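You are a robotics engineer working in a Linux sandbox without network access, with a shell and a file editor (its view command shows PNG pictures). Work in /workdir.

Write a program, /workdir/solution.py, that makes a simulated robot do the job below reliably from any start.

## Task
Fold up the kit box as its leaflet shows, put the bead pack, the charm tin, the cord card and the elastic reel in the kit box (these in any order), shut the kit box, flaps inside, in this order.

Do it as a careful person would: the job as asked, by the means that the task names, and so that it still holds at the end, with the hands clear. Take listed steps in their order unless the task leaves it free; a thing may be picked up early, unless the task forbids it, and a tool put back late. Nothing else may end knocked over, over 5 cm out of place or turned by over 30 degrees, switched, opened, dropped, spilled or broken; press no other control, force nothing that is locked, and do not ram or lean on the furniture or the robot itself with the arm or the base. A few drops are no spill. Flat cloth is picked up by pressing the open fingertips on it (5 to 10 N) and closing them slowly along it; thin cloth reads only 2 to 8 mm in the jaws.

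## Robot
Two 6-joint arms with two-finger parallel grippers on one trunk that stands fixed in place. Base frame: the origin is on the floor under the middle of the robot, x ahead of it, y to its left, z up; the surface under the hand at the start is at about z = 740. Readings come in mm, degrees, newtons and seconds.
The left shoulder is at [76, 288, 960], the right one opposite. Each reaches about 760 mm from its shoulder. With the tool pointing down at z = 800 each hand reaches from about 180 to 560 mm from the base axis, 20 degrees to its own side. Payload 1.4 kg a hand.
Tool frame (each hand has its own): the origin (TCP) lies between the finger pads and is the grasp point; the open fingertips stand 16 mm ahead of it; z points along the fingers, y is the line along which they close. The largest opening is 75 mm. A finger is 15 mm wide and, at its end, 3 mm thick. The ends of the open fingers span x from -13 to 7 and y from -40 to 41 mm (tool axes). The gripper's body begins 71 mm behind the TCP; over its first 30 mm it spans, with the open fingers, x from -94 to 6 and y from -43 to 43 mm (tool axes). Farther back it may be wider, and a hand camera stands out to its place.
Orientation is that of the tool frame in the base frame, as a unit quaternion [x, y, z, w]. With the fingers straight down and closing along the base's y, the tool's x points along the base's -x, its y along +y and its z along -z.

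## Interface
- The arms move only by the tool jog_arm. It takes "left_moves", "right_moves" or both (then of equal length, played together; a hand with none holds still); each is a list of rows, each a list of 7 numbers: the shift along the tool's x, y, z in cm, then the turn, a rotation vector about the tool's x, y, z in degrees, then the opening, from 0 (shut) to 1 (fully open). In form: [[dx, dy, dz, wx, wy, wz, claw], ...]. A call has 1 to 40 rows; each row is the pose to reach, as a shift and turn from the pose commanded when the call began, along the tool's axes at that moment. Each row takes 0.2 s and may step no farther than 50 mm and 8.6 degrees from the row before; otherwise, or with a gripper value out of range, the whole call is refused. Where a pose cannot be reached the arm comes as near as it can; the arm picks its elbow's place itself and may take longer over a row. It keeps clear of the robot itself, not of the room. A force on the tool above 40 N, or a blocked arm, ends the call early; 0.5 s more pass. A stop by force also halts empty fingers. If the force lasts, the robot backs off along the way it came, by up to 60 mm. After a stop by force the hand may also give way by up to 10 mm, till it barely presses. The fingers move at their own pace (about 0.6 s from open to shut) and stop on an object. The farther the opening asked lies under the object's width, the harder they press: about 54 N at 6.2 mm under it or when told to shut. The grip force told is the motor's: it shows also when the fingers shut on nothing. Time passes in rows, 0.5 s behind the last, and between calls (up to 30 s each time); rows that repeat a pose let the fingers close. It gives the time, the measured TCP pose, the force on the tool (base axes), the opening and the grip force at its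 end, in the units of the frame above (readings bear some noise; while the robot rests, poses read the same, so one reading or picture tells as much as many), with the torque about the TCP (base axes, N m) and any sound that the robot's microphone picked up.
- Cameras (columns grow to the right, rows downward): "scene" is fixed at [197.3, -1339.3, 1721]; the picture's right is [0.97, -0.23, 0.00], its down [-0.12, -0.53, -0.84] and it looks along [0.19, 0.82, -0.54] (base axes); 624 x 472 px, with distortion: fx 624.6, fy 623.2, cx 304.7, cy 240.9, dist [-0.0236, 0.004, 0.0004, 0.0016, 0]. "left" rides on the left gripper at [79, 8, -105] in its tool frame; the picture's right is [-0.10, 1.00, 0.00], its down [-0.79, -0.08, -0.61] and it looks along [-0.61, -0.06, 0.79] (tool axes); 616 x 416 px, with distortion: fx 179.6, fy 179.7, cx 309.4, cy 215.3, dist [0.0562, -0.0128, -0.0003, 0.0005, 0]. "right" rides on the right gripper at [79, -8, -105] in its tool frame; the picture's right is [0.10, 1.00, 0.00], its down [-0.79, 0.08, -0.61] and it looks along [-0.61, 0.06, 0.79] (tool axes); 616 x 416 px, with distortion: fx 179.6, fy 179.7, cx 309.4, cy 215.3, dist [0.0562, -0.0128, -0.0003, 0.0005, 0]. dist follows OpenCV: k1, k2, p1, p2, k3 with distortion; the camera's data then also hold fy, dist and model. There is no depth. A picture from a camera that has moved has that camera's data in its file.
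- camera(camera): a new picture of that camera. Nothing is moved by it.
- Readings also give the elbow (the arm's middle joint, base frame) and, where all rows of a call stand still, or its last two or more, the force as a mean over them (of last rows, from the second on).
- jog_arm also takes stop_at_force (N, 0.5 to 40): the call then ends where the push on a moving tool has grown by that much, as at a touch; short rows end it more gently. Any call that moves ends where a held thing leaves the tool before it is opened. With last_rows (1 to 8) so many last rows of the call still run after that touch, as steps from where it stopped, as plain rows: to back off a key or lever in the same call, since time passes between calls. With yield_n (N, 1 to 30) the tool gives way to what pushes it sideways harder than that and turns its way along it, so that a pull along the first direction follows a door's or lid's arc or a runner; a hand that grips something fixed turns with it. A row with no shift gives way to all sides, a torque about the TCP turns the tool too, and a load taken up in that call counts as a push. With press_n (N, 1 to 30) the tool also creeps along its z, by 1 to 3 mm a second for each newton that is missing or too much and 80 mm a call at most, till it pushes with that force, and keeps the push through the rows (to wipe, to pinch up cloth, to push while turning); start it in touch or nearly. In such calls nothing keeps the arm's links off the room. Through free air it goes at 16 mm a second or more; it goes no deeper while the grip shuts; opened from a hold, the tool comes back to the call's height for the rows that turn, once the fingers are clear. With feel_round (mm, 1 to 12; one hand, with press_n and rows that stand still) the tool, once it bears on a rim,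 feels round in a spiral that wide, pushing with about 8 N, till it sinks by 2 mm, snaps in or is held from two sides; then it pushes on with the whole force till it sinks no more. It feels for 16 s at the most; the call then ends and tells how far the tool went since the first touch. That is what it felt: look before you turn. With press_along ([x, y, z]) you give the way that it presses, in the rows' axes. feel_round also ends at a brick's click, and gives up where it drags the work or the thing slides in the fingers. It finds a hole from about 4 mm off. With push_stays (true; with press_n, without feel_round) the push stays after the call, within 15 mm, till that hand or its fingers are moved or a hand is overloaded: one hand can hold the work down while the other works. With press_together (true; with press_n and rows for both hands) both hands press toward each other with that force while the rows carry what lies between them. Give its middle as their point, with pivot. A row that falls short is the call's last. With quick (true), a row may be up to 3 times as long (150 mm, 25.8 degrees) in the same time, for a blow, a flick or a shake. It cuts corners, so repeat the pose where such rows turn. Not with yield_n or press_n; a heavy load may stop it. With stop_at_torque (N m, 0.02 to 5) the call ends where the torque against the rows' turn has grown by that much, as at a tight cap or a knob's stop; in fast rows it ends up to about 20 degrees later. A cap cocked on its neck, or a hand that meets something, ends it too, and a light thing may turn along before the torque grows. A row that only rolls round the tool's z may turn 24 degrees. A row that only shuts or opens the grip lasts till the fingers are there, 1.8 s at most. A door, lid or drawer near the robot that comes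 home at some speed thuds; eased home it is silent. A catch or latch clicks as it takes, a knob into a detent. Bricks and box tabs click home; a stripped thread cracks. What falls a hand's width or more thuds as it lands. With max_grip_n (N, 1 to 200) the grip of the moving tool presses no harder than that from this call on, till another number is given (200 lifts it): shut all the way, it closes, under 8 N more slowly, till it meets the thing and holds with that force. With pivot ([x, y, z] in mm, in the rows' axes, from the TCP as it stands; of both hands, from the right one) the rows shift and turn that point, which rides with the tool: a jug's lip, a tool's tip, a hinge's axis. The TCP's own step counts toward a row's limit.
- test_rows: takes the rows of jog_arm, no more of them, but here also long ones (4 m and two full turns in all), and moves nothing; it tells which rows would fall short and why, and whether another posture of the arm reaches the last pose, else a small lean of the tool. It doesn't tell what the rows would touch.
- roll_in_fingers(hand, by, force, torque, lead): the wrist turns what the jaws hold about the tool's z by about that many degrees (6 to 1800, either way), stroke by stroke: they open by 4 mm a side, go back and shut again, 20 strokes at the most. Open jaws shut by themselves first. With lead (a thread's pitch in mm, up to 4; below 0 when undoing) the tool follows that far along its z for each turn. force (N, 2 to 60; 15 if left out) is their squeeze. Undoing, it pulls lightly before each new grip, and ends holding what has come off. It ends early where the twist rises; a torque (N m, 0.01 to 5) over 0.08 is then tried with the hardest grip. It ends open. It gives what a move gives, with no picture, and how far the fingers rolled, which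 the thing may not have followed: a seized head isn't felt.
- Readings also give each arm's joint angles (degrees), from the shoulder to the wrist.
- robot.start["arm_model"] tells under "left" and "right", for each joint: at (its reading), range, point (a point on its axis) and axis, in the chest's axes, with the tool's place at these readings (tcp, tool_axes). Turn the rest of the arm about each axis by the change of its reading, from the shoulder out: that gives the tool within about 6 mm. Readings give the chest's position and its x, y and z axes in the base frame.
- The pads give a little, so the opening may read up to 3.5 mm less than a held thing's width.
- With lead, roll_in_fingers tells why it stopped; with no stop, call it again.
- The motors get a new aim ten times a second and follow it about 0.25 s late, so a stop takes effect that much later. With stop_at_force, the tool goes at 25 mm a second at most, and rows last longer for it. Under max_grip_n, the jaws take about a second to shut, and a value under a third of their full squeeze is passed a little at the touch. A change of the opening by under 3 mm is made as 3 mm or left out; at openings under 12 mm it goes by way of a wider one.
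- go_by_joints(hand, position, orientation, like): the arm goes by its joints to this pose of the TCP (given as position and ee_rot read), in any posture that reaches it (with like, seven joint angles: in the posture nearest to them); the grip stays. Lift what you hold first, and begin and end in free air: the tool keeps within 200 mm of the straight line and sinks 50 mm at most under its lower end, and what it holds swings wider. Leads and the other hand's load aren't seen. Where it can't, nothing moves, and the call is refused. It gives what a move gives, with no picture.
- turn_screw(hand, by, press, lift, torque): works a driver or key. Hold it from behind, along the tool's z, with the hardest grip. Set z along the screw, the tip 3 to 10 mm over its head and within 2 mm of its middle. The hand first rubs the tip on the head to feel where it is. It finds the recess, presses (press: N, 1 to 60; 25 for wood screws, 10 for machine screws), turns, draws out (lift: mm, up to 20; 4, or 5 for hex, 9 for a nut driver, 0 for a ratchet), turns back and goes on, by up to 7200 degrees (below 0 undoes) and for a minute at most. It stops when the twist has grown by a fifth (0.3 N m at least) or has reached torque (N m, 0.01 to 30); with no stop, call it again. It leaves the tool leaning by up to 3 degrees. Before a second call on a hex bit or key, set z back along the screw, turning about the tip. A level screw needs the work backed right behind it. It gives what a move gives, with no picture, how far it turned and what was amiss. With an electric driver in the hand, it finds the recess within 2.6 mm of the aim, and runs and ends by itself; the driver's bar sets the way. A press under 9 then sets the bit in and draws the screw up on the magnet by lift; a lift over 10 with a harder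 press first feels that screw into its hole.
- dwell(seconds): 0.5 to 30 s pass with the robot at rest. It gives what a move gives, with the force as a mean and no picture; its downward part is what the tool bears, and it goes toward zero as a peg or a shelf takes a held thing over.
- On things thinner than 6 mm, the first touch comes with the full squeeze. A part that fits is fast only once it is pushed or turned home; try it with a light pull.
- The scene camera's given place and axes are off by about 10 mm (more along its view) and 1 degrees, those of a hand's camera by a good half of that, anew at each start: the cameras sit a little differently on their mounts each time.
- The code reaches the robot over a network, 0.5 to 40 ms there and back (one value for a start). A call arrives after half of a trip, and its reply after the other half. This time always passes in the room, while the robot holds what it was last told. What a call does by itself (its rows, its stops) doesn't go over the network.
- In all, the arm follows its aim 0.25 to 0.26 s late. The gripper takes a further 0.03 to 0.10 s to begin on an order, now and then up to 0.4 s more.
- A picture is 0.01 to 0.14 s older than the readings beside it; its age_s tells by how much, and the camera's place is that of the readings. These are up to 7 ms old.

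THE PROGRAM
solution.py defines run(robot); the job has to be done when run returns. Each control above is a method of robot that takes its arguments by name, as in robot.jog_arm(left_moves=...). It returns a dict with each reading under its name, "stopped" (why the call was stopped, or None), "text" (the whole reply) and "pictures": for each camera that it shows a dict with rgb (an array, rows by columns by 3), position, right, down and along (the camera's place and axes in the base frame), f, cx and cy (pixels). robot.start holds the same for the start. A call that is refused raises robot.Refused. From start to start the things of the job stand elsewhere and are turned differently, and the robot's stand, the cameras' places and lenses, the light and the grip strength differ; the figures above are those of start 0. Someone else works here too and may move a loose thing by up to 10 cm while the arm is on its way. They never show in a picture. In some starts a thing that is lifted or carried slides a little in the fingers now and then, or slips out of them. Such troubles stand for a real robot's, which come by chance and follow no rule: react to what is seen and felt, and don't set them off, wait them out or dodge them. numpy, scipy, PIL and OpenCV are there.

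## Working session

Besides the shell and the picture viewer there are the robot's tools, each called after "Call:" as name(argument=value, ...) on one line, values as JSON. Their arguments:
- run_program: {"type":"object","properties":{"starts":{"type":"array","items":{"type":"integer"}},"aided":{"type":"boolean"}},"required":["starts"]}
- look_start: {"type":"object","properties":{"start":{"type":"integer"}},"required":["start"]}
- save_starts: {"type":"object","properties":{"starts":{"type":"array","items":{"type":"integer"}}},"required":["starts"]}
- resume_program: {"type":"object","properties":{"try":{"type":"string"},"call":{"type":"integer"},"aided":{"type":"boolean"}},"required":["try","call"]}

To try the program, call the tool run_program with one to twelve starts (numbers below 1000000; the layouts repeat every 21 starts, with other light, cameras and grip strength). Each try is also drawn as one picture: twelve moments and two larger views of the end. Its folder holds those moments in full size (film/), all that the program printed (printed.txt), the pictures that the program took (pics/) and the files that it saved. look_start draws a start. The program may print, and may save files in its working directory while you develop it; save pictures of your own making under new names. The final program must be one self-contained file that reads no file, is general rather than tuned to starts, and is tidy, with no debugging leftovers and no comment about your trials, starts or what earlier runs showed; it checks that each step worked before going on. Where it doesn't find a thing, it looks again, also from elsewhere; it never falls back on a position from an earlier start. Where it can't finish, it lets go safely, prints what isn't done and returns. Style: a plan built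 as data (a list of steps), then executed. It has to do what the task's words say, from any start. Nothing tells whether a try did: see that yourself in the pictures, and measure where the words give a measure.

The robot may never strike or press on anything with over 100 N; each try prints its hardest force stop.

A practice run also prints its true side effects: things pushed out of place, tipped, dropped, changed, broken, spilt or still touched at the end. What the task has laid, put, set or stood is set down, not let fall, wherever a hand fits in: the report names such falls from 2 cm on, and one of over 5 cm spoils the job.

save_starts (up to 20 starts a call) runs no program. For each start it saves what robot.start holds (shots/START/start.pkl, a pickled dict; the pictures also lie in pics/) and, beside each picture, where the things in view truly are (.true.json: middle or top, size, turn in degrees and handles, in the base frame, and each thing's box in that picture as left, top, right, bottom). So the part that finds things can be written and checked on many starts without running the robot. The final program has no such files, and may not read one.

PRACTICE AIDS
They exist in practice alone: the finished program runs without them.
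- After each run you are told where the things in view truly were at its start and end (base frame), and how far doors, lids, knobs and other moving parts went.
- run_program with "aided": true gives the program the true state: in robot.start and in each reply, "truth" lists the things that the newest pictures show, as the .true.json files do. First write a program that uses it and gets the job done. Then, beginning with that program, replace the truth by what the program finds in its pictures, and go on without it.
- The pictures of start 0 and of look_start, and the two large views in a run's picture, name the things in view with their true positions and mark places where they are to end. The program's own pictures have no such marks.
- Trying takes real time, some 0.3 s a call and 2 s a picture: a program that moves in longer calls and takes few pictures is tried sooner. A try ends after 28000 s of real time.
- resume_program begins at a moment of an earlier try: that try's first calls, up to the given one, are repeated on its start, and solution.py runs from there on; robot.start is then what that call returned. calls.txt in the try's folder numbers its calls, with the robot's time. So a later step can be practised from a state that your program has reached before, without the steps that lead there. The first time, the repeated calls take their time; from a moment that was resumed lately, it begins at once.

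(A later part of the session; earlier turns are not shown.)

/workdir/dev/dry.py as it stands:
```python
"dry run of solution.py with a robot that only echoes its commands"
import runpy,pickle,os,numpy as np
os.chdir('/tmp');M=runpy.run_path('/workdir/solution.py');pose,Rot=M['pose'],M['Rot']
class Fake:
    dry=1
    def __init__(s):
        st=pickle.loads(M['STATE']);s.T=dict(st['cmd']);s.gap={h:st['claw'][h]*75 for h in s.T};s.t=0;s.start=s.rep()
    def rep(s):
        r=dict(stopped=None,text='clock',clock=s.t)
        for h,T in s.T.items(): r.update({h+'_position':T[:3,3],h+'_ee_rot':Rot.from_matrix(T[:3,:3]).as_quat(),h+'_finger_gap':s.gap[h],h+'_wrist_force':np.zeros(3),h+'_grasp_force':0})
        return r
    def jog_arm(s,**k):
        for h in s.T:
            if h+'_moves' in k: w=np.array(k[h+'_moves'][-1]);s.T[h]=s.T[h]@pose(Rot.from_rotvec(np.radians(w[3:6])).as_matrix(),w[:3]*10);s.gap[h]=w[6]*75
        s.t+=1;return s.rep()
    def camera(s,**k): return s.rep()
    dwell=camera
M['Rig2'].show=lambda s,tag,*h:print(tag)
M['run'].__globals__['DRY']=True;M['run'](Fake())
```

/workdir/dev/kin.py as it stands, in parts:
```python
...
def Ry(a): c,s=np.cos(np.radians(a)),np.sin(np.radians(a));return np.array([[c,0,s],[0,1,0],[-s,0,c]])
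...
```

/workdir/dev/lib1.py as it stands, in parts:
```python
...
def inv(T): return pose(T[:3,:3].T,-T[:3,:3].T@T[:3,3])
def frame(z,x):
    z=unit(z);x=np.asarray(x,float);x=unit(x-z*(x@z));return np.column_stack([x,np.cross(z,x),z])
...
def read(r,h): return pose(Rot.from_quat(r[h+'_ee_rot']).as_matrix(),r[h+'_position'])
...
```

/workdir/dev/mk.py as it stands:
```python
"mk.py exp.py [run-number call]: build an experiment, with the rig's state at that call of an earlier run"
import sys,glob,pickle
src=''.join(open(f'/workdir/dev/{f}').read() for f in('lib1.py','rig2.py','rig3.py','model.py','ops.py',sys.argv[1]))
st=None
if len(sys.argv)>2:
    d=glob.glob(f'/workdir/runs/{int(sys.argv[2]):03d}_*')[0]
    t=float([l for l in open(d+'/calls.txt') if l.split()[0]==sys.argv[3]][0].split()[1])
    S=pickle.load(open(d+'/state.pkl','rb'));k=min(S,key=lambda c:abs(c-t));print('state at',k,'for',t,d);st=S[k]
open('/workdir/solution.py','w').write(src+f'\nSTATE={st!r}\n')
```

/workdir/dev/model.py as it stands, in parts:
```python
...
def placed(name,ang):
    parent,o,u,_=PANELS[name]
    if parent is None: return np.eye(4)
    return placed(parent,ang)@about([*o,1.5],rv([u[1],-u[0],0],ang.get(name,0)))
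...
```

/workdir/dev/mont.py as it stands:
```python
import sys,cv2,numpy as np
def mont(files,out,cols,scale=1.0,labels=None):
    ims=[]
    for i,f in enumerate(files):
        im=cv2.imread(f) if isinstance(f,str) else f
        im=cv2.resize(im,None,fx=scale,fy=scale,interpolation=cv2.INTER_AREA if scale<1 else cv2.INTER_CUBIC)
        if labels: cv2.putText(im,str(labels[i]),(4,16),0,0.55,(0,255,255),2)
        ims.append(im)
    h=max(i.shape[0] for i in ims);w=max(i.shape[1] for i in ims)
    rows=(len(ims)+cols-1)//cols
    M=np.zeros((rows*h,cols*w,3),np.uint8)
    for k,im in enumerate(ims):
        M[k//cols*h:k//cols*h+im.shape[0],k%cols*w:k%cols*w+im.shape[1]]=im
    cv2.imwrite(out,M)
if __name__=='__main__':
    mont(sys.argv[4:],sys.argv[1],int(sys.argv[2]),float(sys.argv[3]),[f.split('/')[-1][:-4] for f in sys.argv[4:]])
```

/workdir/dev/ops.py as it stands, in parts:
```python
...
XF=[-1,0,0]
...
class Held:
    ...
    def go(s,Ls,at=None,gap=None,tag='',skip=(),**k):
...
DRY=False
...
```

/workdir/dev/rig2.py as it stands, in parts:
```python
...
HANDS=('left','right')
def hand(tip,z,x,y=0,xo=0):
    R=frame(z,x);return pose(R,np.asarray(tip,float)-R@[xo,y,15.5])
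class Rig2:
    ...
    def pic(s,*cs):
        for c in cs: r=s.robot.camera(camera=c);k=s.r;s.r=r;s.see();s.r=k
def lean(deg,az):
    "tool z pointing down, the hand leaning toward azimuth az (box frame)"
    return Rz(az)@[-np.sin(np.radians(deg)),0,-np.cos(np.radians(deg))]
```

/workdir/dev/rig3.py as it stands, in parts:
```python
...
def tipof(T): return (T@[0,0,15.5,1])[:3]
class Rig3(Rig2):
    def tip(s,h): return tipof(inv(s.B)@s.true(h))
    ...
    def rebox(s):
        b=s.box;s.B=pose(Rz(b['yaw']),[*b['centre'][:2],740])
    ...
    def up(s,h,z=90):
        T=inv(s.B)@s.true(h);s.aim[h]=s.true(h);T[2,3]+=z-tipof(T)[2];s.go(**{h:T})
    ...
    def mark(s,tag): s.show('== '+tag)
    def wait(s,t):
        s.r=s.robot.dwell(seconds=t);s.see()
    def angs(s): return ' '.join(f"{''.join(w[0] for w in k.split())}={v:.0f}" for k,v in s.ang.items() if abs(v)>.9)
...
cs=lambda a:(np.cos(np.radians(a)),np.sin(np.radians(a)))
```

```bash
cd /workdir; cat >> dev/e32.py <<'E'
    close(g)
def close(g):
    g.rebox()
    def Lf(b,l,ln,r,off=0,gap=0,p=25):
        R=frame(lean(ln,90),XF)@Ry(-p);return hand((placed('lid',{'back wall':b,'lid':l})@[0,107+r,-off,1])[:3],R[:,2],R[:,0],xo=7,y=-gap/2-2)
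    def fix(sg,r=55):
        A=(placed('lid',{'back wall':90,'lid':90-sg})@[0,107+r,0,1])[1:3];d=np.array([65.5,29])-A;gap=np.hypot(*d)-2
        return Lf(90,90-sg,np.degrees(np.arctan2(-d[1],d[0])),r,0,gap,15),gap/75
    def rep(t):
        g.pic('left') if not DRY else 0;print(t,'L',g.tip('left')-tipof(inv(g.B)@g.aim['left']),'R',g.tip('right'),' '.join(a for a in g.angs().split() if a.split('=')[0] in('bw','l','lf','rlw','llw','rbe','lbe','fw')),(inv(g.B)@[*g.box['centre'],1])[:3],g.box['yaw'],g.box['tilt'])
    Q=lambda z,y=-42:hand([0,y,z],lean(60,270),XF,y=0)
    g.go(right=Q(70),claw=dict(right=0),hold=2);g.go(right=Q(50),mm=6);g.go(right=Q(43),F=dict(right=[0,1,-12]),hold=2);rep('holder')
    g.go(left=Lf(42,14,56,55,9,p=33),mm=12);rep('behind')
    for b,l,ln,r in((55,20,52,55),(70,25,48,55),(85,30,48,55),(91,40,50,55)):
        a=b+l-90;g.go(left=Lf(b,l,ln,r),right=Q(43),mm=8,F=dict(left=[0,-2.5*cs(a)[0],-2.5*cs(a)[1]],right=[0,2.5,-12]));rep(f'push {b} {l}')
    for sg in(42,35,28):
        T,c=fix(sg);g.go(left=T,claw=dict(left=c),mm=6,hold=2,F=dict(left=[0,-3*cs(sg)[1]-1,-3*cs(sg)[0]]));rep(f'slope {sg}')
    g.go(left=T,F=dict(left=[0,-.5,-3.5]));g.pic('right');g.mark('entering')
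    def Fp(sg,f,r,off=0):
        M=placed('flap',{'back wall':90,'lid':90-sg,'flap':f});return hand((M@[0,225+r,-off,1])[:3],lean(60,270),XF),M[:3,2]
    g.go(right=Q(48),hold=1);g.go(right=[Q(58,-95),Q(105,-100),Fp(28,52,24,12)[0]],mm=12);rep('at flap');g.pic('right')
    for sg,f,r,N in((28,62,24,1.5),(27,75,23,4),(25,88,22,6),(22,98,21,8),(18,102,20,8.5),(14,102,20,8.5),(11,100,20,8)):
        T,c=fix(sg);P,n=Fp(sg,f,r);g.go(left=T,right=P,claw=dict(left=c),mm=4,hold=1,F=dict(left=[0,-N*n[1]*.85,-3.5],right=N*n));rep(f'tuck {sg} {f}')
        if sg==18: g.pic('right');g.mark('tucking')
    g.go(left=T,right=P,F=dict(left=[0,0,-4]));g.go(left=T,right=[Q(60,-80),Q(80,-100)],mm=8,F=dict(left=[0,0,-4]));rep('out');g.pic('right')
    for sg,f in((5,6),(0,8),(0,14),(0,20)):
        T,c=fix(sg);g.go(left=T,claw=dict(left=c),F=dict(left=[0,-2,-f]),hold=3);rep(f'press {f}')
    g.pic('right');g.mark('pressed')
    g.go(left=T,claw=dict(left=1),hold=2);rep('easing');g.up('left',110);rep('off');g.wait(20);rep('later');g.pic('right')
E
python3 dev/mk.py e32.py 31 228 && python3 dev/dry.py | cut -c1-150 | tail -n +17 | grep -v " L \[" | head -30
```

```text
state at 351.2 for 351.2 /workdir/runs/031_start19
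== lid ready
== entering
  UNREACHABLE right [ 17.   89.4  12.2  89.8  30.1 -21.7]
  UNREACHABLE right [ 15.9  89.2   8.1  95.9  30.4 -23.8]
  UNREACHABLE right [ 15.7  87.9   7.4  98.   30.5 -24. ]
  UNREACHABLE right [ 15.6  86.7   6.5 100.4  30.5 -24.2]
  UNREACHABLE right [ 15.5  85.4   5.3 103.1  30.5 -24.5]
  UNREACHABLE right [ 15.3  84.1   3.9 106.   30.6 -24.7]
  UNREACHABLE right [ 16.5  84.1   8.1  99.9  30.2 -22.6]
  UNREACHABLE right [ 17.7  84.1  12.3  94.   29.9 -20.5]
== tucking
  UNREACHABLE right [ 17.5  88.9  13.9  87.9  29.9 -20.8]
  UNREACHABLE right [ 17.   88.4  11.9  91.2  30.1 -21.8]
  UNREACHABLE right [ 16.4  87.9   9.9  94.6  30.2 -22.8]
  UNREACHABLE right [ 15.9  87.4   7.8  98.1  30.4 -23.8]
  UNREACHABLE right [ 15.3  86.9   5.6 101.5  30.6 -24.7]
== pressed
```

```bash
cd /workdir; python3 - <<'E'
s=open('dev/e32.py').read()
s=s.replace("Q=lambda z,y=-42:hand([0,y,z],lean(60,270),XF,y=0)","RR=frame(lean(60,270),XF)@Ry(-22);Q=lambda z,y=-42:hand([0,y,z],RR[:,2],RR[:,0],xo=7)")
s=s.replace("hand((M@[0,225+r,-off,1])[:3],lean(60,270),XF)","hand((M@[0,225+r,-off,1])[:3],RR[:,2],RR[:,0],xo=7)")
open('dev/e32.py','w').write(s)
E
python3 dev/mk.py e32.py 31 228 && python3 dev/dry.py | cut -c1-150 | tail -n +17 | grep -v " L \[" | head -30
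```

```text
state at 351.2 for 351.2 /workdir/runs/031_start19
== lid ready
== entering
== tucking
== pressed
```

Call:
resume_program(try="031_start19", call=228, aided=true)

```text
start 19: the program ran to its end; ended at 456 s after 82 calls; force stops 0; side effects: kit box lid is still touched; picture: runs/036_start19/film.png
truly, at the start (base frame, mm): kit box middle [462.0, 67.0, 741.0], turned -93.0 degrees; bead pack middle [333.0, -183.0, 754.0], turned -81.0 degrees; kit box inside top [464.0, 67.0, 743.0], turned -93.0 degrees; charm tin middle [402.0, -173.0, 754.0], turned -81.0 degrees; cord card middle [476.0, -162.0, 754.0], turned -81.0 degrees; elastic reel middle [550.0, -151.0, 754.0], turned -81.0 degrees; beige goods board middle [442.0, -167.0, 743.0], turned -81.0 degrees; kit box inner wall middle [327.0, 74.0, 741.0], turned to 0.0 degrees (shut 90.0, open 0.0); kit box wall top middle [351.0, 73.0, 741.0], turned to -0.0 degrees (shut 90.0, open 0.0); kit box front wall middle [376.0, 72.0, 741.0], turned to -0.0 degrees (shut 90.0, open 0.0); kit box right front ear middle [367.0, -46.0, 741.0], turned to -0.0 degrees (shut 90.0, open 0.0); kit box left front ear middle [381.0, 190.0, 741.0], turned to -0.0 degrees (shut 90.0, open 0.0); kit box right side middle [455.0, -51.0, 741.0], turned to 0.0 degrees (shut 90.0, open 0.0); kit box left side middle [469.0, 185.0, 741.0], turned to 0.0 degrees (shut 90.0, open 0.0); kit box right back ear middle [540.0, -56.0, 741.0], turned to 0.0 degrees (shut 90.0, open 0.0); kit box back wall middle [548.0, 62.0, 741.0], turned to -0.0 degrees (shut 90.0, open 0.0)
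truly, at the end (base frame, mm): kit box middle [427.0, 59.0, 741.0], turned -1.0 degrees; bead pack middle [333.0, -183.0, 754.0], turned -81.0 degrees; charm tin middle [402.0, -173.0, 754.0], turned -81.0 degrees; cord card middle [476.0, -162.0, 754.0], turned -81.0 degrees; elastic reel middle [550.0, -151.0, 754.0], turned -81.0 degrees; kit box lid middle [427.0, 93.0, 824.0], turned to 63.6 degrees (shut 90.0, open 0.0); kit box wall top middle [426.0, -2.0, 785.0], turned to 80.7 degrees (shut 90.0, open 0.0); kit box lid flap middle [427.0, 34.0, 866.0], turned to 38.7 degrees (shut 90.0, open 0.0); kit box front wall middle [426.0, -6.0, 763.0], turned to 89.4 degrees (shut 90.0, open 0.0); kit box inner wall middle [426.0, 1.0, 765.0], turned to 98.3 degrees (shut 90.0, open 0.0); kit box left front ear middle [357.0, -2.0, 763.0], turned to 89.6 degrees (shut 90.0, open 0.0); kit box left lid wing middle [336.0, 81.0, 814.0], turned to 92.2 degrees (shut 90.0, open 0.0); kit box right lid wing middle [519.0, 79.0, 814.0], turned to 89.4 degrees (shut 90.0, open 0.0); kit box back wall middle [428.0, 129.0, 762.0], turned to 72.4 degrees (shut 90.0, open 0.0); kit box right back ear middle [500.0, 119.0, 763.0], turned to 88.0 degrees (shut 90.0, open 0.0); kit box left back ear middle [356.0, 121.0, 763.0], turned to 88.4 degrees (shut 90.0, open 0.0)
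truly, parts that move: kit box inner wall turns from 90 (shut) to 0 (open) degrees: 0 at the start, 0 to 100.1 on the way, 98.3 at the end; kit box wall top turns from 90 (shut) to 0 (open) degrees: -0 at the start, -0 to 80.7 on the way, 80.7 at the end; kit box front wall turns from 90 (shut) to 0 (open) degrees: -0 at the start, -0 to 90.6 on the way, 89.4 at the end; kit box right front ear turns from 90 (shut) to 0 (open) degrees: -0 at the start, -0 to -0 on the way, -0 at the end; kit box left front ear turns from 90 (shut) to 0 (open) degrees: -0 at the start, -0 to 90.1 on the way, 89.6 at the end; kit box right side turns from 90 (shut) to 0 (open) degrees: 0 at the start, 0 to 88.7 on the way, 88.7 at the end; kit box left side turns from 90 (shut) to 0 (open) degrees: 0 at the start, 0 to 90.3 on the way, 90.2 at the end; kit box right back ear turns from 90 (shut) to 0 (open) degrees: 0 at the start, 0 to 90.4 on the way, 88 at the end
  1.3 -19.8  27.2] R [  5.9 -44.6  40. ] fw=91 rbe=90 bw=91 lbe=90 llw=92 rlw=90 l=66 lf=48 [ 7. -1.  1.] -2.0 0
== entering t412 | iw=98 wt=81 fw=91 rfe=90 lfe=90 rs=89 ls=90 rbe=90 bw=91 lbe=90 llw=92 rlw=90 l=66 lf=48 | [ 7. -1.  1.] -2.0 
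at flap L [  2.9 -17.2  24.1] R [  3.3 -73.8  92.4] fw=89 rbe=90 bw=90 lbe=90 llw=92 rlw=90 l=70 lf=46 [ 7. -2.  1.] -2.0 0
tuck 28 62 L [  3.5 -16.3  22.8] R [  1.7 -67.5  74.3] fw=89 rbe=90 bw=90 lbe=90 llw=92 rlw=90 l=74 lf=46 [ 7. -2.  1.] -2.0 0
tuck 27 75 L [  2.5 -18.3  22.1] R [ -3.  -62.5  64.9] fw=89 rbe=90 bw=90 lbe=90 llw=92 rlw=90 l=78 lf=46 [ 7. -2.  1.] -2.0 0
tuck 25 88 L [  1.9 -19.3  20. ] R [ -5.6 -56.6  57.6] fw=89 rbe=90 bw=90 lbe=90 llw=92 rlw=90 l=84 lf=46 [ 7. -2.  1.] -2.0 0
tuck 22 98 L [  2.  -19.9  20.2] R [ -5.7 -52.5  56.9] fw=89 rbe=90 bw=89 lbe=90 llw=92 rlw=90 l=85 lf=41 [ 7. -2.  1.] -2.0 0
tuck 18 102 L [  2.  -19.3  20.2] R [ -5.8 -50.7  54.3] fw=89 rbe=90 bw=87 lbe=89 llw=92 rlw=90 l=89 lf=29 [ 7. -1.  1.] -2.0 0
== tucking t423 | iw=98 wt=81 fw=89 rfe=90 lfe=90 rs=89 ls=90 rbe=90 bw=87 lbe=89 llw=92 rlw=90 l=89 lf=29 | [ 7. -1.  1.] -2.0 
tuck 14 102 L [  2.4 -19.7  20.3] R [ -5.9 -50.3  54. ] fw=89 rbe=90 bw=87 lbe=89 llw=92 rlw=90 l=89 lf=28 [ 7. -1.  1.] -2.0 0
tuck 11 100 L [  3.1 -19.2  19.6] R [ -5.2 -49.3  53.4] fw=89 rbe=90 bw=87 lbe=89 llw=92 rlw=90 l=89 lf=26 [7. 0. 1.] -2.0 0
out L [  5.3 -14.4  18.3] R [   5.  -106.1   72.9] fw=89 rbe=90 bw=87 lbe=89 llw=92 rlw=89 l=89 lf=31 [8. 0. 1.] -2.0 0
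press 6 L [  4.2 -17.1  18.1] R [   5.  -106.2   72.8] fw=89 rbe=90 bw=87 lbe=89 llw=92 rlw=89 l=89 lf=31 [8. 0. 1.] -2.0 0
press 8 L [  4.5 -17.9  17.4] R [   5.  -106.3   72.9] fw=89 rbe=90 bw=87 lbe=89 llw=92 rlw=89 l=88 lf=31 [8. 0. 1.] -2.0 0
press 14 L [  4.3 -17.5  15.8] R [   4.9 -106.3   72.9] fw=89 rbe=90 bw=87 lbe=89 llw=92 rlw=89 l=88 lf=31 [8. 0. 1.] -2.0 0
press 20 L [  3.  -15.8  12.4] R [   5.  -106.4   72.8] fw=89 rbe=90 bw=87 lbe=89 llw=92 rlw=89 l=89 lf=28 [8. 0. 1.] -2.0 0
== pressed t434 | iw=98 wt=81 fw=89 rfe=90 lfe=90 rs=89 ls=90 rbe=90 bw=87 lbe=89 llw=92 rlw=89 l=89 lf=28 | [8. 0. 1.] -2.0 
easing L [  6.1 -23.1  21.6] R [   5.  -106.4   72.8] fw=89 rbe=90 bw=87 lbe=89 llw=92 rlw=89 l=89 lf=27 [8. 0. 1.] -2.0 0
off L [-1.2 -2.  -2.3] R [   5.  -106.5   72.9] fw=89 rbe=90 bw=74 lbe=88 llw=92 rlw=89 l=63 lf=39 [  7. -17.   1.] -1.0 0
later L [ 0.  -2.9 -0.8] R [   4.6 -107.2   73.1] fw=89 rbe=90 bw=72 lbe=88 llw=92 rlw=89 l=64 lf=39 [  7. -21.   1.] -1.0 0
```

```bash
cd /workdir; cat runs/036*/printed.txt | cut -c1-170 | head -24; python3 dev/mont.py v/a.png 3 0.9 $(ls runs/036*/pics/*right.png | head -3) $(ls runs/036*/pics/*left.png | sed -n '2p;4p;10p')
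```

```text
fix [  2.5 -15.   -1.9] [-1.7 -1.7  2.1]
over t 357.6 tip err [-1.  -1.8  1.1] g 60 llw=92 rlw=90 lf=-1
pinched t 359.4 tip err [-1.9 -2.2  1.4] g 2 llw=92 rlw=90 l=2 lf=12
folded t 364.9 tip err [-4.7 -0.5  8.4] g 2 llw=92 rlw=90 l=4 lf=100
back t 368.0 tip err [-3.9 -0.8  6. ] g 2 llw=92 rlw=90 l=2 lf=48
off t 370.5 tip err [-5.9 -2.8  7.2] g 22 llw=92 rlw=90 lf=48
under t 378.3 tip err [ 3.8 -7.5 -3.8] g 0 llw=92 rlw=90 lf=48
touch t 379.2 tip err [ 3.3 -6.9 -3.2] g 0 llw=92 rlw=90 lf=48
lowered t 383.0 tip err [ -3.   -4.2 -13.3] g 0 bw=25 llw=92 rlw=90 l=11 lf=48
up t 388.9 tip err [ 5.4  5.3 -0.6] g 0 bw=91 llw=92 rlw=90 l=15 lf=48
down t 392.1 tip err [-8.2 -4.5 -3.9] g 0 bw=43 llw=92 rlw=90 lf=48
== lid ready t394 | iw=99 wt=80 fw=89 rfe=90 lfe=90 rs=89 ls=90 rbe=90 bw=42 lbe=88 llw=92 rlw=90 lf=48 | [20.6 -7.5  1. ] 0.0 
holder L [-0.4 -0.5 -0.2] R [  4.9 -45.2  40.2] fw=91 rbe=90 bw=42 lbe=88 llw=92 rlw=90 lf=48 [3. 3. 1.] 1.0 0
behind L [-4.9 -0.6 -2. ] R [  6.4 -45.7  39.8] fw=91 rbe=90 bw=47 lbe=88 llw=92 rlw=90 lf=48 [ 7. -1.  1.] -2.0 0
push 55 20 L [-3.4 -6.8  4.5] R [  5.6 -44.7  40.1] fw=91 rbe=90 bw=69 lbe=88 llw=92 rlw=90 l=2 lf=48 [ 7. -1.  1.] -2.0 0
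push 70 25 L [-3.8 -5.1  1.1] R [  5.6 -44.6  40.2] fw=91 rbe=90 bw=84 lbe=89 llw=92 rlw=90 l=4 lf=48 [ 7. -1.  1.] -2.0 0
push 85 30 L [-1.9  3.4 -3.5] R [  5.6 -44.6  40.2] fw=91 rbe=90 bw=91 lbe=90 llw=92 rlw=90 l=15 lf=48 [ 7. -1.  2.] -2.0 0
push 91 40 L [-0.5  3.7 -5. ] R [  5.6 -44.6  40.2] fw=91 rbe=90 bw=91 lbe=90 llw=92 rlw=90 l=39 lf=48 [ 7. -1.  1.] -2.0 0
slope 42 L [  0.8 -17.8  26.1] R [  5.8 -44.7  40. ] fw=90 rbe=90 bw=91 lbe=90 llw=92 rlw=90 l=66 lf=48 [ 7. -1.  1.] -2.0 0
slope 35 L [  0.9 -19.   26.9] R [  5.8 -44.6  40. ] fw=91 rbe=90 bw=91 lbe=90 llw=92 rlw=90 l=66 lf=48 [ 7. -1.  1.] -2.0 0
slope 28 L [  1.3 -19.8  27.2] R [  5.9 -44.6  40. ] fw=91 rbe=90 bw=91 lbe=90 llw=92 rlw=90 l=66 lf=48 [ 7. -1.  1.] -2.0 0
== entering t412 | iw=98 wt=81 fw=91 rfe=90 lfe=90 rs=89 ls=90 rbe=90 bw=91 lbe=90 llw=92 rlw=90 l=66 lf=48 | [ 7. -1.  1.] -2.0 
at flap L [  2.9 -17.2  24.1] R [  3.3 -73.8  92.4] fw=89 rbe=90 bw=90 lbe=90 llw=92 rlw=90 l=70 lf=46 [ 7. -2.  1.] -2.0 0
tuck 28 62 L [  3.5 -16.3  22.8] R [  1.7 -67.5  74.3] fw=89 rbe=90 bw=90 lbe=90 llw=92 rlw=90 l=74 lf=46 [ 7. -2.  1.] -2.0 0
```

View /workdir/v/a.png

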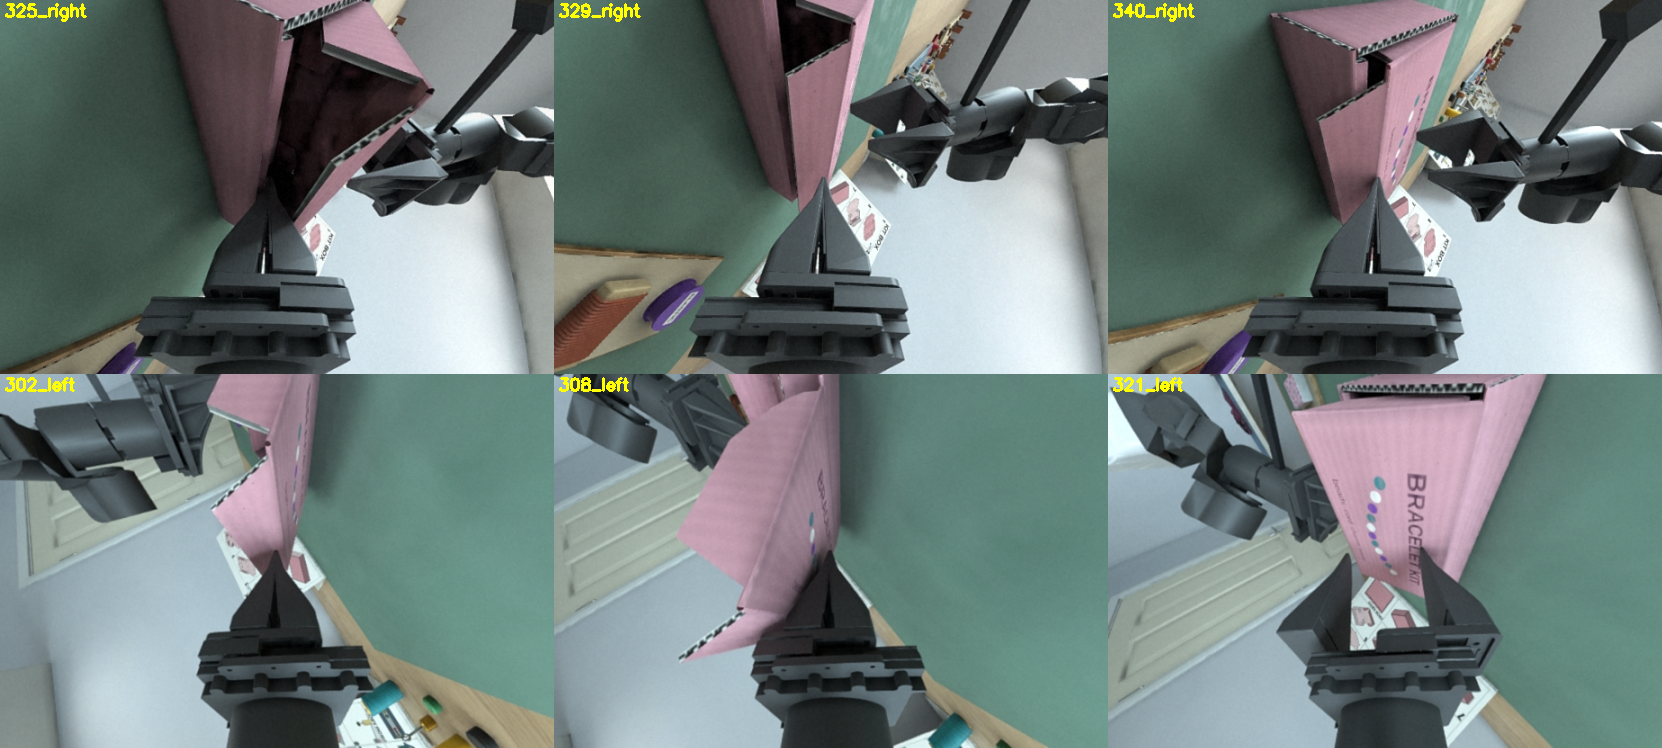

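```bash
cd /workdir; grep -n "39[34]\.[0-9] s" runs/036*/calls.txt; cat > dev/e33.py <<'E'
def run(robot):
    g=Rig3(robot);g.pic('left');g.rebox()
    def P(b,l,ln,r,off=0):
        p=(placed('lid',{'back wall':b,'lid':l})@[0,107+r,-off,1])[:3];return hand(p,lean(ln,90),X,xo=7)
    def rep(t):
        g.pic('left') if not DRY else 0;print(t,'L',g.tip('left')-tipof(inv(g.B)@g.aim['left']),'R',g.tip('right')-tipof(inv(g.B)@g.aim['right']),F['left'],F['right'],' '.join(a for a in g.angs().split() if a.split('=')[0] in('bw','l','lf','llw')),(inv(g.B)@[*g.box['centre'],1])[:3],g.box['yaw'],g.box['tilt'])
    F={h:np.zeros(3) for h in HANDS}
    def servo(n=1,k=.2,**G):
        for i in range(n):
            g.go(**G,F=F,mm=5)
            for h in G: F[h]=np.clip(F[h]+k*(tipof(G[h])-g.tip(h))*[.3,1,1],-12,12)
    RR=frame(lean(60,270),XF)@Ry(-22);Q=lambda z,y=-45:hand([0,y,z],RR[:,2],RR[:,0],xo=7)
    g.go(left=[P(40,0,50,190,30)],claw=dict(left=.7))
    g.go(right=Q(70),claw=dict(right=0),hold=2);g.go(right=Q(50),mm=6);g.go(right=Q(43),F=dict(right=[0,1,-12]),hold=2);rep('holder')
    g.go(left=P(42,0,56,60,12),mm=12);rep('behind')
    for b,l,ln,r in((55,10,50,60),(72,15,45,60),(88,25,38,60),(91,40,35,62),(91,50,35,64),(91,57,35,66)):
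        a=b+l-90;g.go(left=P(b,l,ln,r),right=Q(43),mm=8,F=dict(left=[0,-2*cs(a)[0],-2*cs(a)[1]],right=[0,2.5,-12]));rep(f'push {b} {l}')
    g.go(left=P(90,57,35,66),F=dict(left=[0,0,-2.5]));g.pic('right');rep('eased');g.mark('entering')
    def Fp(sg,f,r,off=0):
        M=placed('flap',{'back wall':90,'lid':90-sg,'flap':f});return hand((M@[0,225+r,-off,1])[:3],RR[:,2],RR[:,0],xo=7)
    g.go(right=Q(48),hold=1);g.go(right=[Q(58,-95),Q(120,-105)],mm=12);g.pic('right');g.rebox();sg=180-g.ang['lid']-g.ang['back wall'];f0=g.ang['lid flap']
    if DRY: sg=30
    g.go(right=Fp(sg,f0,22,10),mm=12);rep('at flap');F['right'][2]=-1;servo(2,right=Fp(sg-1.5,f0+3,22));rep('on flap');g.pic('right')
    K=lambda y,z:hand([0,y,z],lean(35,90),X,xo=7)
    g.go(left=P(90,57,35,66,18),mm=6);rep('left off');g.go(left=[K(88,75),K(88,30)],mm=15);rep('left behind');g.pic('right');g.mark('handed over')
    servo(2,left=K(67,30),right=Fp(sg-2,f0+5,22));rep('backstop')
    for s,f in((27,60),(26,68),(25,76),(24,84),(23,91),(22,97),(21,101),(20,101),(17,101),(14,100),(12,99)):
        servo(2,left=K(66.5,30),right=Fp(s,f,22));rep(f'tuck {s} {f}')
        if s==20: g.pic('right');g.mark('tucking')
    g.go(left=K(66.5,30),right=Fp(12,99,22),F=dict(left=[0,-1,0]));g.go(right=[Q(60,-75),Q(90,-75)],mm=8);rep('out');g.pic('right')
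    RR=frame(lean(25,270),XF)@Ry(-15)
    g.go(right=Q(85,-35))
    for z,f in((60,3),(52,5),(45,8),(45,14),(45,20)):
        g.go(right=Q(z,-38),left=K(66,30),F=dict(left=[0,-3,0],right=[0,1,-f]),hold=3,mm=5);rep(f'press {f}')
    g.pic('right');g.mark('pressed')
    g.up('right',90);rep('right off');g.go(left=[K(90,35),K(100,130)]);rep('off');g.wait(20);rep('later');g.pic('right');g.wait(30);rep('later')
E

```

```text
247:247 393.2 s jog_arm
248:248 394.3 s jog_arm
249:249 394.3 s camera
```

```bash
cd /workdir; python3 dev/mk.py e33.py 36 248 && python3 dev/dry.py | cut -c1-150 | grep -v " L \[" | head -30
```

```text
state at 394.3 for 394.3 /workdir/runs/036_start19
== entering
== handed over
== tucking
== pressed
```

Call:
resume_program(try="036_start19", call=248, aided=true)

```text
start 19: the program ran to its end; ended at 513 s after 99 calls; force stops 0; side effects: none; picture: runs/037_start19/film.png
truly, at the start (base frame, mm): kit box middle [462.0, 67.0, 741.0], turned -93.0 degrees; bead pack middle [333.0, -183.0, 754.0], turned -81.0 degrees; kit box inside top [464.0, 67.0, 743.0], turned -93.0 degrees; charm tin middle [402.0, -173.0, 754.0], turned -81.0 degrees; cord card middle [476.0, -162.0, 754.0], turned -81.0 degrees; elastic reel middle [550.0, -151.0, 754.0], turned -81.0 degrees; beige goods board middle [442.0, -167.0, 743.0], turned -81.0 degrees; kit box inner wall middle [327.0, 74.0, 741.0], turned to 0.0 degrees (shut 90.0, open 0.0); kit box wall top middle [351.0, 73.0, 741.0], turned to -0.0 degrees (shut 90.0, open 0.0); kit box front wall middle [376.0, 72.0, 741.0], turned to -0.0 degrees (shut 90.0, open 0.0); kit box right front ear middle [367.0, -46.0, 741.0], turned to -0.0 degrees (shut 90.0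, open 0.0); kit box left front ear middle [381.0, 190.0, 741.0], turned to -0.0 degrees (shut 90.0, open 0.0); kit box right side middle [455.0, -51.0, 741.0], turned to 0.0 degrees (shut 90.0, open 0.0); kit box left side middle [469.0, 185.0, 741.0], turned to 0.0 degrees (shut 90.0, open 0.0); kit box right back ear middle [540.0, -56.0, 741.0], turned to 0.0 degrees (shut 90.0, open 0.0); kit box back wall middle [548.0, 62.0, 741.0], turned to -0.0 degrees (shut 90.0, open 0.0)
truly, at the end (base frame, mm): kit box middle [414.0, 23.0, 741.0], turned 0.0 degrees; bead pack middle [333.0, -183.0, 754.0], turned -81.0 degrees; kit box inside top [414.0, 25.0, 743.0], turned 0.0 degrees; charm tin middle [402.0, -173.0, 754.0], turned -81.0 degrees; cord card middle [476.0, -162.0, 754.0], turned -81.0 degrees; elastic reel middle [550.0, -151.0, 754.0], turned -81.0 degrees; kit box wall top middle [414.0, -38.0, 785.0], turned to 79.9 degrees (shut 90.0, open 0.0); kit box inner wall middle [414.0, -34.0, 765.0], turned to 99.0 degrees (shut 90.0, open 0.0); kit box lid flap middle [414.0, 98.0, 903.0], turned to 50.4 degrees (shut 90.0, open 0.0); kit box lid middle [414.0, 114.0, 833.0], turned to 42.7 degrees (shut 90.0, open 0.0); kit box front wall middle [414.0, -41.0, 763.0], turned to 89.4 degrees (shut 90.0, open 0.0); kit box left front ear middle [345.0, -37.0, 763.0], turned to 89.6 degrees (shut 90.0, open 0.0); kit box left side middle [318.0, 23.0, 763.0], turned to 90.2 degrees (shut 90.0, open 0.0); kit box right lid wing middle [506.0, 98.0, 835.0], turned to 89.8 degrees (shut 90.0, open 0.0); kit box left lid wing middle [323.0, 98.0, 835.0], turned to 92.5 degrees (shut 90.0, open 0.0); kit box left back ear middle [342.0, 85.0, 763.0], turned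 to 88.0 degrees (shut 90.0, open 0.0)
truly, parts that move: kit box inner wall turns from 90 (shut) to 0 (open) degrees: 0 at the start, 0 to 100.1 on the way, 99 at the end; kit box wall top turns from 90 (shut) to 0 (open) degrees: -0 at the start, -0 to 80.5 on the way, 79.9 at the end; kit box front wall turns from 90 (shut) to 0 (open) degrees: -0 at the start, -0 to 90.6 on the way, 89.4 at the end; kit box right front ear turns from 90 (shut) to 0 (open) degrees: -0 at the start, -0 to 90.1 on the way, 90.1 at the end; kit box left front ear turns from 90 (shut) to 0 (open) degrees: -0 at the start, -0 to 90.1 on the way, 89.6 at the end; kit box right side turns from 90 (shut) to 0 (open) degrees: 0 at the start, 0 to 88.7 on the way, 88.7 at the end; kit box left side turns from 90 (shut) to 0 (open) degrees: 0 at the start, 0 to 90.3 on the way, 90.2 at the end; kit box right back ear turns from 90 (shut) to 0 (open) degrees: 0 at the start, 0 to 90.1 on the way, 89 at the end
4 84 L [ 0.3  1.2 -0.1] R [1.2 0.2 2.2] [1.2 0.7 0.8] [-0.1  2.   1.2] bw=89 llw=92 l=66 lf=72 [0. 2. 1.] 0.0 0
tuck 23 91 L [0.4 1.4 0.1] R [1.7 1.  1. ] [1.2 0.2 0.8] [-0.3  1.7  0.5] bw=88 llw=92 l=68 lf=77 [0. 2. 1.] 1.0 0
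tuck 22 97 L [0.5 1.2 0.2] R [ 1.6 -0.9 -1.7] [ 1.1 -0.3  0.8] [-0.5  2.   1.2] bw=87 llw=92 l=71 lf=79 [0. 2. 1.] 1.0 0
tuck 21 101 L [0.4 1.2 0.1] R [ 1.3 -0.9 -1. ] [ 1.1 -0.8  0.7] [-0.7  2.5  1.7] bw=87 llw=92 l=72 lf=82 [0. 2. 1.] 1.0 0
tuck 20 101 L [-0.2  1.3 -0.6] R [1.2 0.  1.4] [ 1.1 -1.3  0.9] [-0.8  2.5  1.2] bw=86 llw=92 l=72 lf=82 [0. 2. 1.] 1.0 0
== tucking t442 | iw=99 wt=80 fw=89 rfe=90 lfe=90 rs=89 ls=90 rbe=90 bw=86 lbe=89 llw=92 rlw=90 l=72 lf=82 | [0. 2. 1.] 1.0 
tuck 17 101 L [-0.1  1.3 -0.4] R [ 1.1  0.  -0.3] [ 1.1 -1.8  1.1] [-0.9  2.5  1.3] bw=86 llw=92 l=76 lf=84 [0. 2. 1.] 1.0 0
tuck 14 100 L [-0.   1.2 -0.2] R [-0.2 -0.5 -0.2] [ 1.1 -2.3  1.2] [-0.9  2.7  1.4] bw=86 llw=92 l=77 lf=86 [0. 2. 1.] 1.0 0
tuck 12 99 L [-0.   0.7  0.1] R [-1.4  0.5 -0.7] [ 1.1 -2.6  1.2] [-0.7  2.5  1.7] bw=86 llw=92 l=77 lf=89 [0. 1. 1.] 1.0 0
out L [-3.8 -7.1  2.2] R [-2.2 -4.7 -9.2] [ 1.1 -2.6  1.2] [-0.7  2.5  1.7] bw=53 llw=92 l=43 lf=50 [ -2. -27.   2.] 0.0 1
press 3 L [-4.1 -8.6  3.9] R [-10.2  -9.6 -22.4] [ 1.1 -2.6  1.2] [-0.7  2.5  1.7] bw=53 llw=92 l=43 lf=50 [ -3. -29.   3.] 0.0 1
press 5 L [-4.1 -8.7  3.9] R [-13.6 -14.2 -29.5] [ 1.1 -2.6  1.2] [-0.7  2.5  1.7] bw=53 llw=92 l=43 lf=50 [ -3. -29.   3.] 0.0 1
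press 8 L [-4.1 -8.7  3.9] R [-17.4 -21.3 -37.9] [ 1.1 -2.6  1.2] [-0.7  2.5  1.7] bw=53 llw=92 l=43 lf=50 [ -3. -29.   3.] 0.0 1
press 14 L [-4.2 -8.8  4. ] R [-17.4 -22.3 -42.5] [ 1.1 -2.6  1.2] [-0.7  2.5  1.7] bw=51 llw=92 l=43 lf=50 [ -3. -30.   7.] 0.0 5
press 20 L [-4.2 -8.7  4. ] R [-17.8 -21.  -44.7] [ 1.1 -2.6  1.2] [-0.7  2.5  1.7] bw=51 llw=92 l=43 lf=50 [ -3. -30.   5.] 0.0 4
== pressed t459 | iw=99 wt=80 fw=89 rfe=90 lfe=90 rs=89 ls=90 rbe=89 bw=51 lbe=88 llw=92 rlw=90 l=43 lf=50 | [ -3. -30.   5.] 0.0 4
right off L [-4.2 -8.7  4.1] R [-2.3 -5.9 -9. ] [ 1.1 -2.6  1.2] [-0.7  2.5  1.7] bw=49 llw=92 l=43 lf=50 [ -7. -41.   1.] 0.0 0
off L [-1.7 -2.8  1.1] R [-2.2 -5.9 -8.9] [ 1.1 -2.6  1.2] [-0.7  2.5  1.7] bw=49 llw=92 l=43 lf=50 [ -7. -41.   1.] 0.0 0
later L [ 0.6 -2.6  3. ] R [-1.1 -4.9 -6.9] [ 1.1 -2.6  1.2] [-0.7  2.5  1.7] bw=49 llw=92 l=43 lf=50 [ -7. -41.   1.] 0.0 0
later L [ 1.2 -2.   4. ] R [-0.3 -4.3 -5.4] [ 1.1 -2.6  1.2] [-0.7  2.5  1.7] bw=49 llw=92 l=43 lf=50 [ -7. -41.   1.] 0.0 0
```

```bash
cd /workdir; cat runs/037*/printed.txt | cut -c1-170 | head -22; python3 dev/mont.py v/a.png 3 0.9 $(ls runs/037*/pics/*right.png | head -6)
```

```text
holder L [-0.1 -1.1 -0.5] R [-0.8 -1.4 -3.9] [0. 0. 0.] [0. 0. 0.] bw=42 llw=92 lf=48 [2. 0. 1.] 1.0 0
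behind L [-4.7 -2.1 -0.3] R [-0.9 -1.3 -3.8] [0. 0. 0.] [0. 0. 0.] bw=42 llw=92 lf=48 [2. 0. 1.] 1.0 0
push 55 10 L [-1.2 -4.2  4.5] R [-2.1  0.3 -3.5] [0. 0. 0.] [0. 0. 0.] bw=63 llw=92 l=2 lf=48 [2. 0. 1.] 1.0 0
push 72 15 L [-2.6 -3.9  1.1] R [-2.   0.3 -3.5] [0. 0. 0.] [0. 0. 0.] bw=80 llw=92 l=4 lf=48 [2. 0. 1.] 1.0 0
push 88 25 L [-1.6  0.9 -0.3] R [-2.   0.3 -3.5] [0. 0. 0.] [0. 0. 0.] bw=91 llw=92 l=18 lf=48 [2. 0. 2.] 1.0 0
push 91 40 L [-1.6  4.  -2. ] R [-2.   0.3 -3.5] [0. 0. 0.] [0. 0. 0.] bw=91 llw=92 l=38 lf=48 [2. 0. 2.] 1.0 0
push 91 50 L [-2.   4.8 -4.2] R [-2.   0.4 -3.5] [0. 0. 0.] [0. 0. 0.] bw=91 llw=92 l=49 lf=48 [2. 0. 1.] 1.0 0
push 91 57 L [-1.6  6.2 -5.1] R [-2.   0.4 -3.5] [0. 0. 0.] [0. 0. 0.] bw=91 llw=92 l=58 lf=48 [2. 0. 1.] 1.0 0
eased L [-1.6  5.2 -5.7] R [-2.   0.4 -3.5] [0. 0. 0.] [0. 0. 0.] bw=91 llw=92 l=58 lf=48 [2. 0. 1.] 1.0 0
== entering t415 | iw=99 wt=80 fw=91 rfe=90 lfe=90 rs=89 ls=90 rbe=90 bw=91 lbe=90 llw=92 rlw=90 l=58 lf=48 | [2. 0. 1.] 1.0 
at flap L [-2.6  2.6 -5.1] R [ -2.8  -3.6 -10.8] [0. 0. 0.] [0. 0. 0.] bw=90 llw=92 l=48 lf=49 [0. 0. 1.] 0.0 0
on flap L [-4.   2.6 -6.1] R [-3.  -3.1 -8.9] [0. 0. 0.] [0.3 1.3 2.6] bw=90 llw=92 l=53 lf=57 [0. 0. 1.] 0.0 0
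left off L [ 0.1  0.4 -0.9] R [-2.9 -3.2 -8.9] [0. 0. 0.] [0.3 1.3 2.6] bw=90 llw=92 l=53 lf=57 [0. 0. 1.] 0.0 0
left behind L [-4.1 -1.  -0.6] R [-2.9 -3.2 -9. ] [0. 0. 0.] [0.3 1.3 2.6] bw=90 llw=92 l=53 lf=57 [0. 0. 1.] 0.0 0
== handed over t426 | iw=99 wt=80 fw=89 rfe=90 lfe=90 rs=89 ls=90 rbe=90 bw=90 lbe=90 llw=92 rlw=90 l=53 lf=57 | [0. 0. 1.] 0.0 
backstop L [-4.6 -1.3 -1.5] R [-1.1  0.6 -0.1] [0.5 0.5 0.5] [0.5 1.1 2.8] bw=88 llw=92 l=52 lf=57 [0. 0. 1.] 0.0 0
tuck 27 60 L [-2.5 -0.9 -0.4] R [2.5 2.4 6.4] [0.8 0.9 0.7] [ 0.2 -0.1 -0.2] bw=90 llw=92 l=59 lf=61 [0. 0. 1.] 0.0 0
tuck 26 68 L [-2.4 -0.7 -0.3] R [ 1.5 -2.5 -3.9] [1.1 1.2 0.9] [0.1 0.6 0.8] bw=90 llw=92 l=65 lf=63 [0. 1. 1.] 0.0 0
tuck 25 76 L [-0.1  0.4  0.6] R [ 0.2 -3.1 -2.9] [1.3 1.2 0.8] [0.  1.9 2. ] bw=90 llw=92 l=66 lf=64 [-1.  1.  1.] 0.0 0
tuck 24 84 L [ 0.3  1.2 -0.1] R [1.2 0.2 2.2] [1.2 0.7 0.8] [-0.1  2.   1.2] bw=89 llw=92 l=66 lf=72 [0. 2. 1.] 0.0 0
tuck 23 91 L [0.4 1.4 0.1] R [1.7 1.  1. ] [1.2 0.2 0.8] [-0.3  1.7  0.5] bw=88 llw=92 l=68 lf=77 [0. 2. 1.] 1.0 0
tuck 22 97 L [0.5 1.2 0.2] R [ 1.6 -0.9 -1.7] [ 1.1 -0.3  0.8] [-0.5  2.   1.2] bw=87 llw=92 l=71 lf=79 [0. 2. 1.] 1.0 0
```

View /workdir/v/a.png

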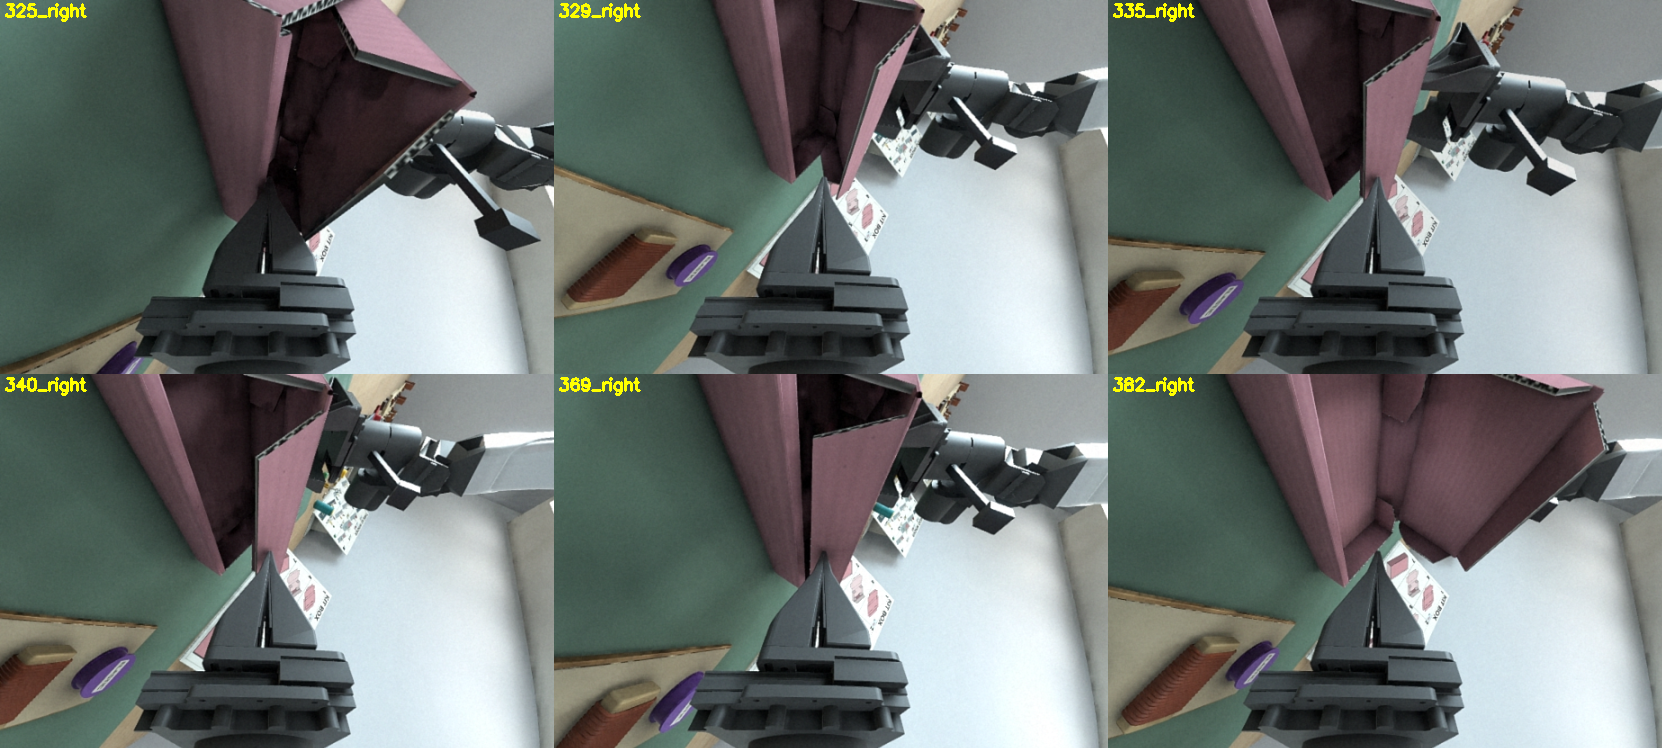

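```bash
cd /workdir; grep -n " 44[12]\.[0-9] s" runs/037*/calls.txt; cat > dev/e34.py <<'E'
def run(robot):
    g=Rig3(robot);g.pic('right')
    def rep(t):
        g.pic('right') if not DRY else 0;print(t,'L',g.tip('left'),'R',g.tip('right'),F['left'],F['right'],' '.join(a for a in g.angs().split() if a.split('=')[0] in('bw','l','lf','llw','iw')),(inv(g.B)@[*g.box['centre'],1])[:3],g.box['yaw'],g.box['tilt'])
    F={h:g.B[:3,:3].T@g.F[h] for h in HANDS}
    RR=frame(lean(60,270),XF)@Ry(-22);Q=lambda z,y=-45:hand([0,y,z],RR[:,2],RR[:,0],xo=7)
    K=lambda y,z:hand([0,y,z],lean(35,90),X,xo=7)
    Fp=lambda b,l,f:(placed('flap',{'back wall':b,'lid':l,'flap':f})@[0,225+27,0,1])[:3]
    T=inv(g.B)@g.aim['right']
    for s,f in((21,90),(21,96),(20,100),(20,101),(17,101),(14,100),(12,98),(10,97)):
        for i in range(2):
            a=g.ang;b=a['back wall'];e=Fp(b,180-b-s,f)-Fp(b,a['lid'],a['lid flap']);T[:3,3]+=np.clip(.8*e,-5,5)
            F['left'][1]-=np.clip((90-b)*.15,0,.6)
            g.go(left=K(66.5,30),right=T,F=F,mm=5);g.pic('right') if i==0 else 0
        rep(f'tuck {s} {f}')
    g.mark('in')
    p=g.tip('right');g.go(left=K(66.5,30),right=Q(p[2]+3,p[1]-8),F=dict(left=[0,-1.5,0]),hold=1);rep('ease');g.go(right=[Q(60,-75),Q(90,-75)],mm=8);rep('out')
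    RR=frame(lean(25,270),XF)@Ry(-15)
    g.go(right=Q(90,-35))
    for z,f in((60,3),(52,5),(45,8),(45,14),(45,20)):
        g.go(right=Q(z,-38),left=K(66,30),F=dict(left=[0,-3,0],right=[0,0,-f]),hold=3,mm=5);rep(f'press {f}')
    g.mark('pressed')
    g.up('right',90);rep('right off');g.go(left=[K(90,35),K(100,130)]);rep('off');g.wait(20);rep('later');g.wait(30);rep('later');g.pic('left')
E

```

```text
311:311 441.6 s jog_arm
312:312 441.6 s camera
313:313 441.7 s camera
314:314 442.6 s jog_arm
```

```bash
cd /workdir; python3 dev/mk.py e34.py 37 311 && python3 dev/dry.py | cut -c1-150 | grep -v " L \[" | head -10
```

```text
state at 441.6 for 441.6 /workdir/runs/037_start19
  BODY right x 280 z 23
  BODY right x 280 z 18
  BODY right x 280 z 13
  BODY right x 280 z 8
  BODY right x 280 z 3
== in
  BODY right x 280 z 16
  BODY right x 280 z 20
== pressed
```

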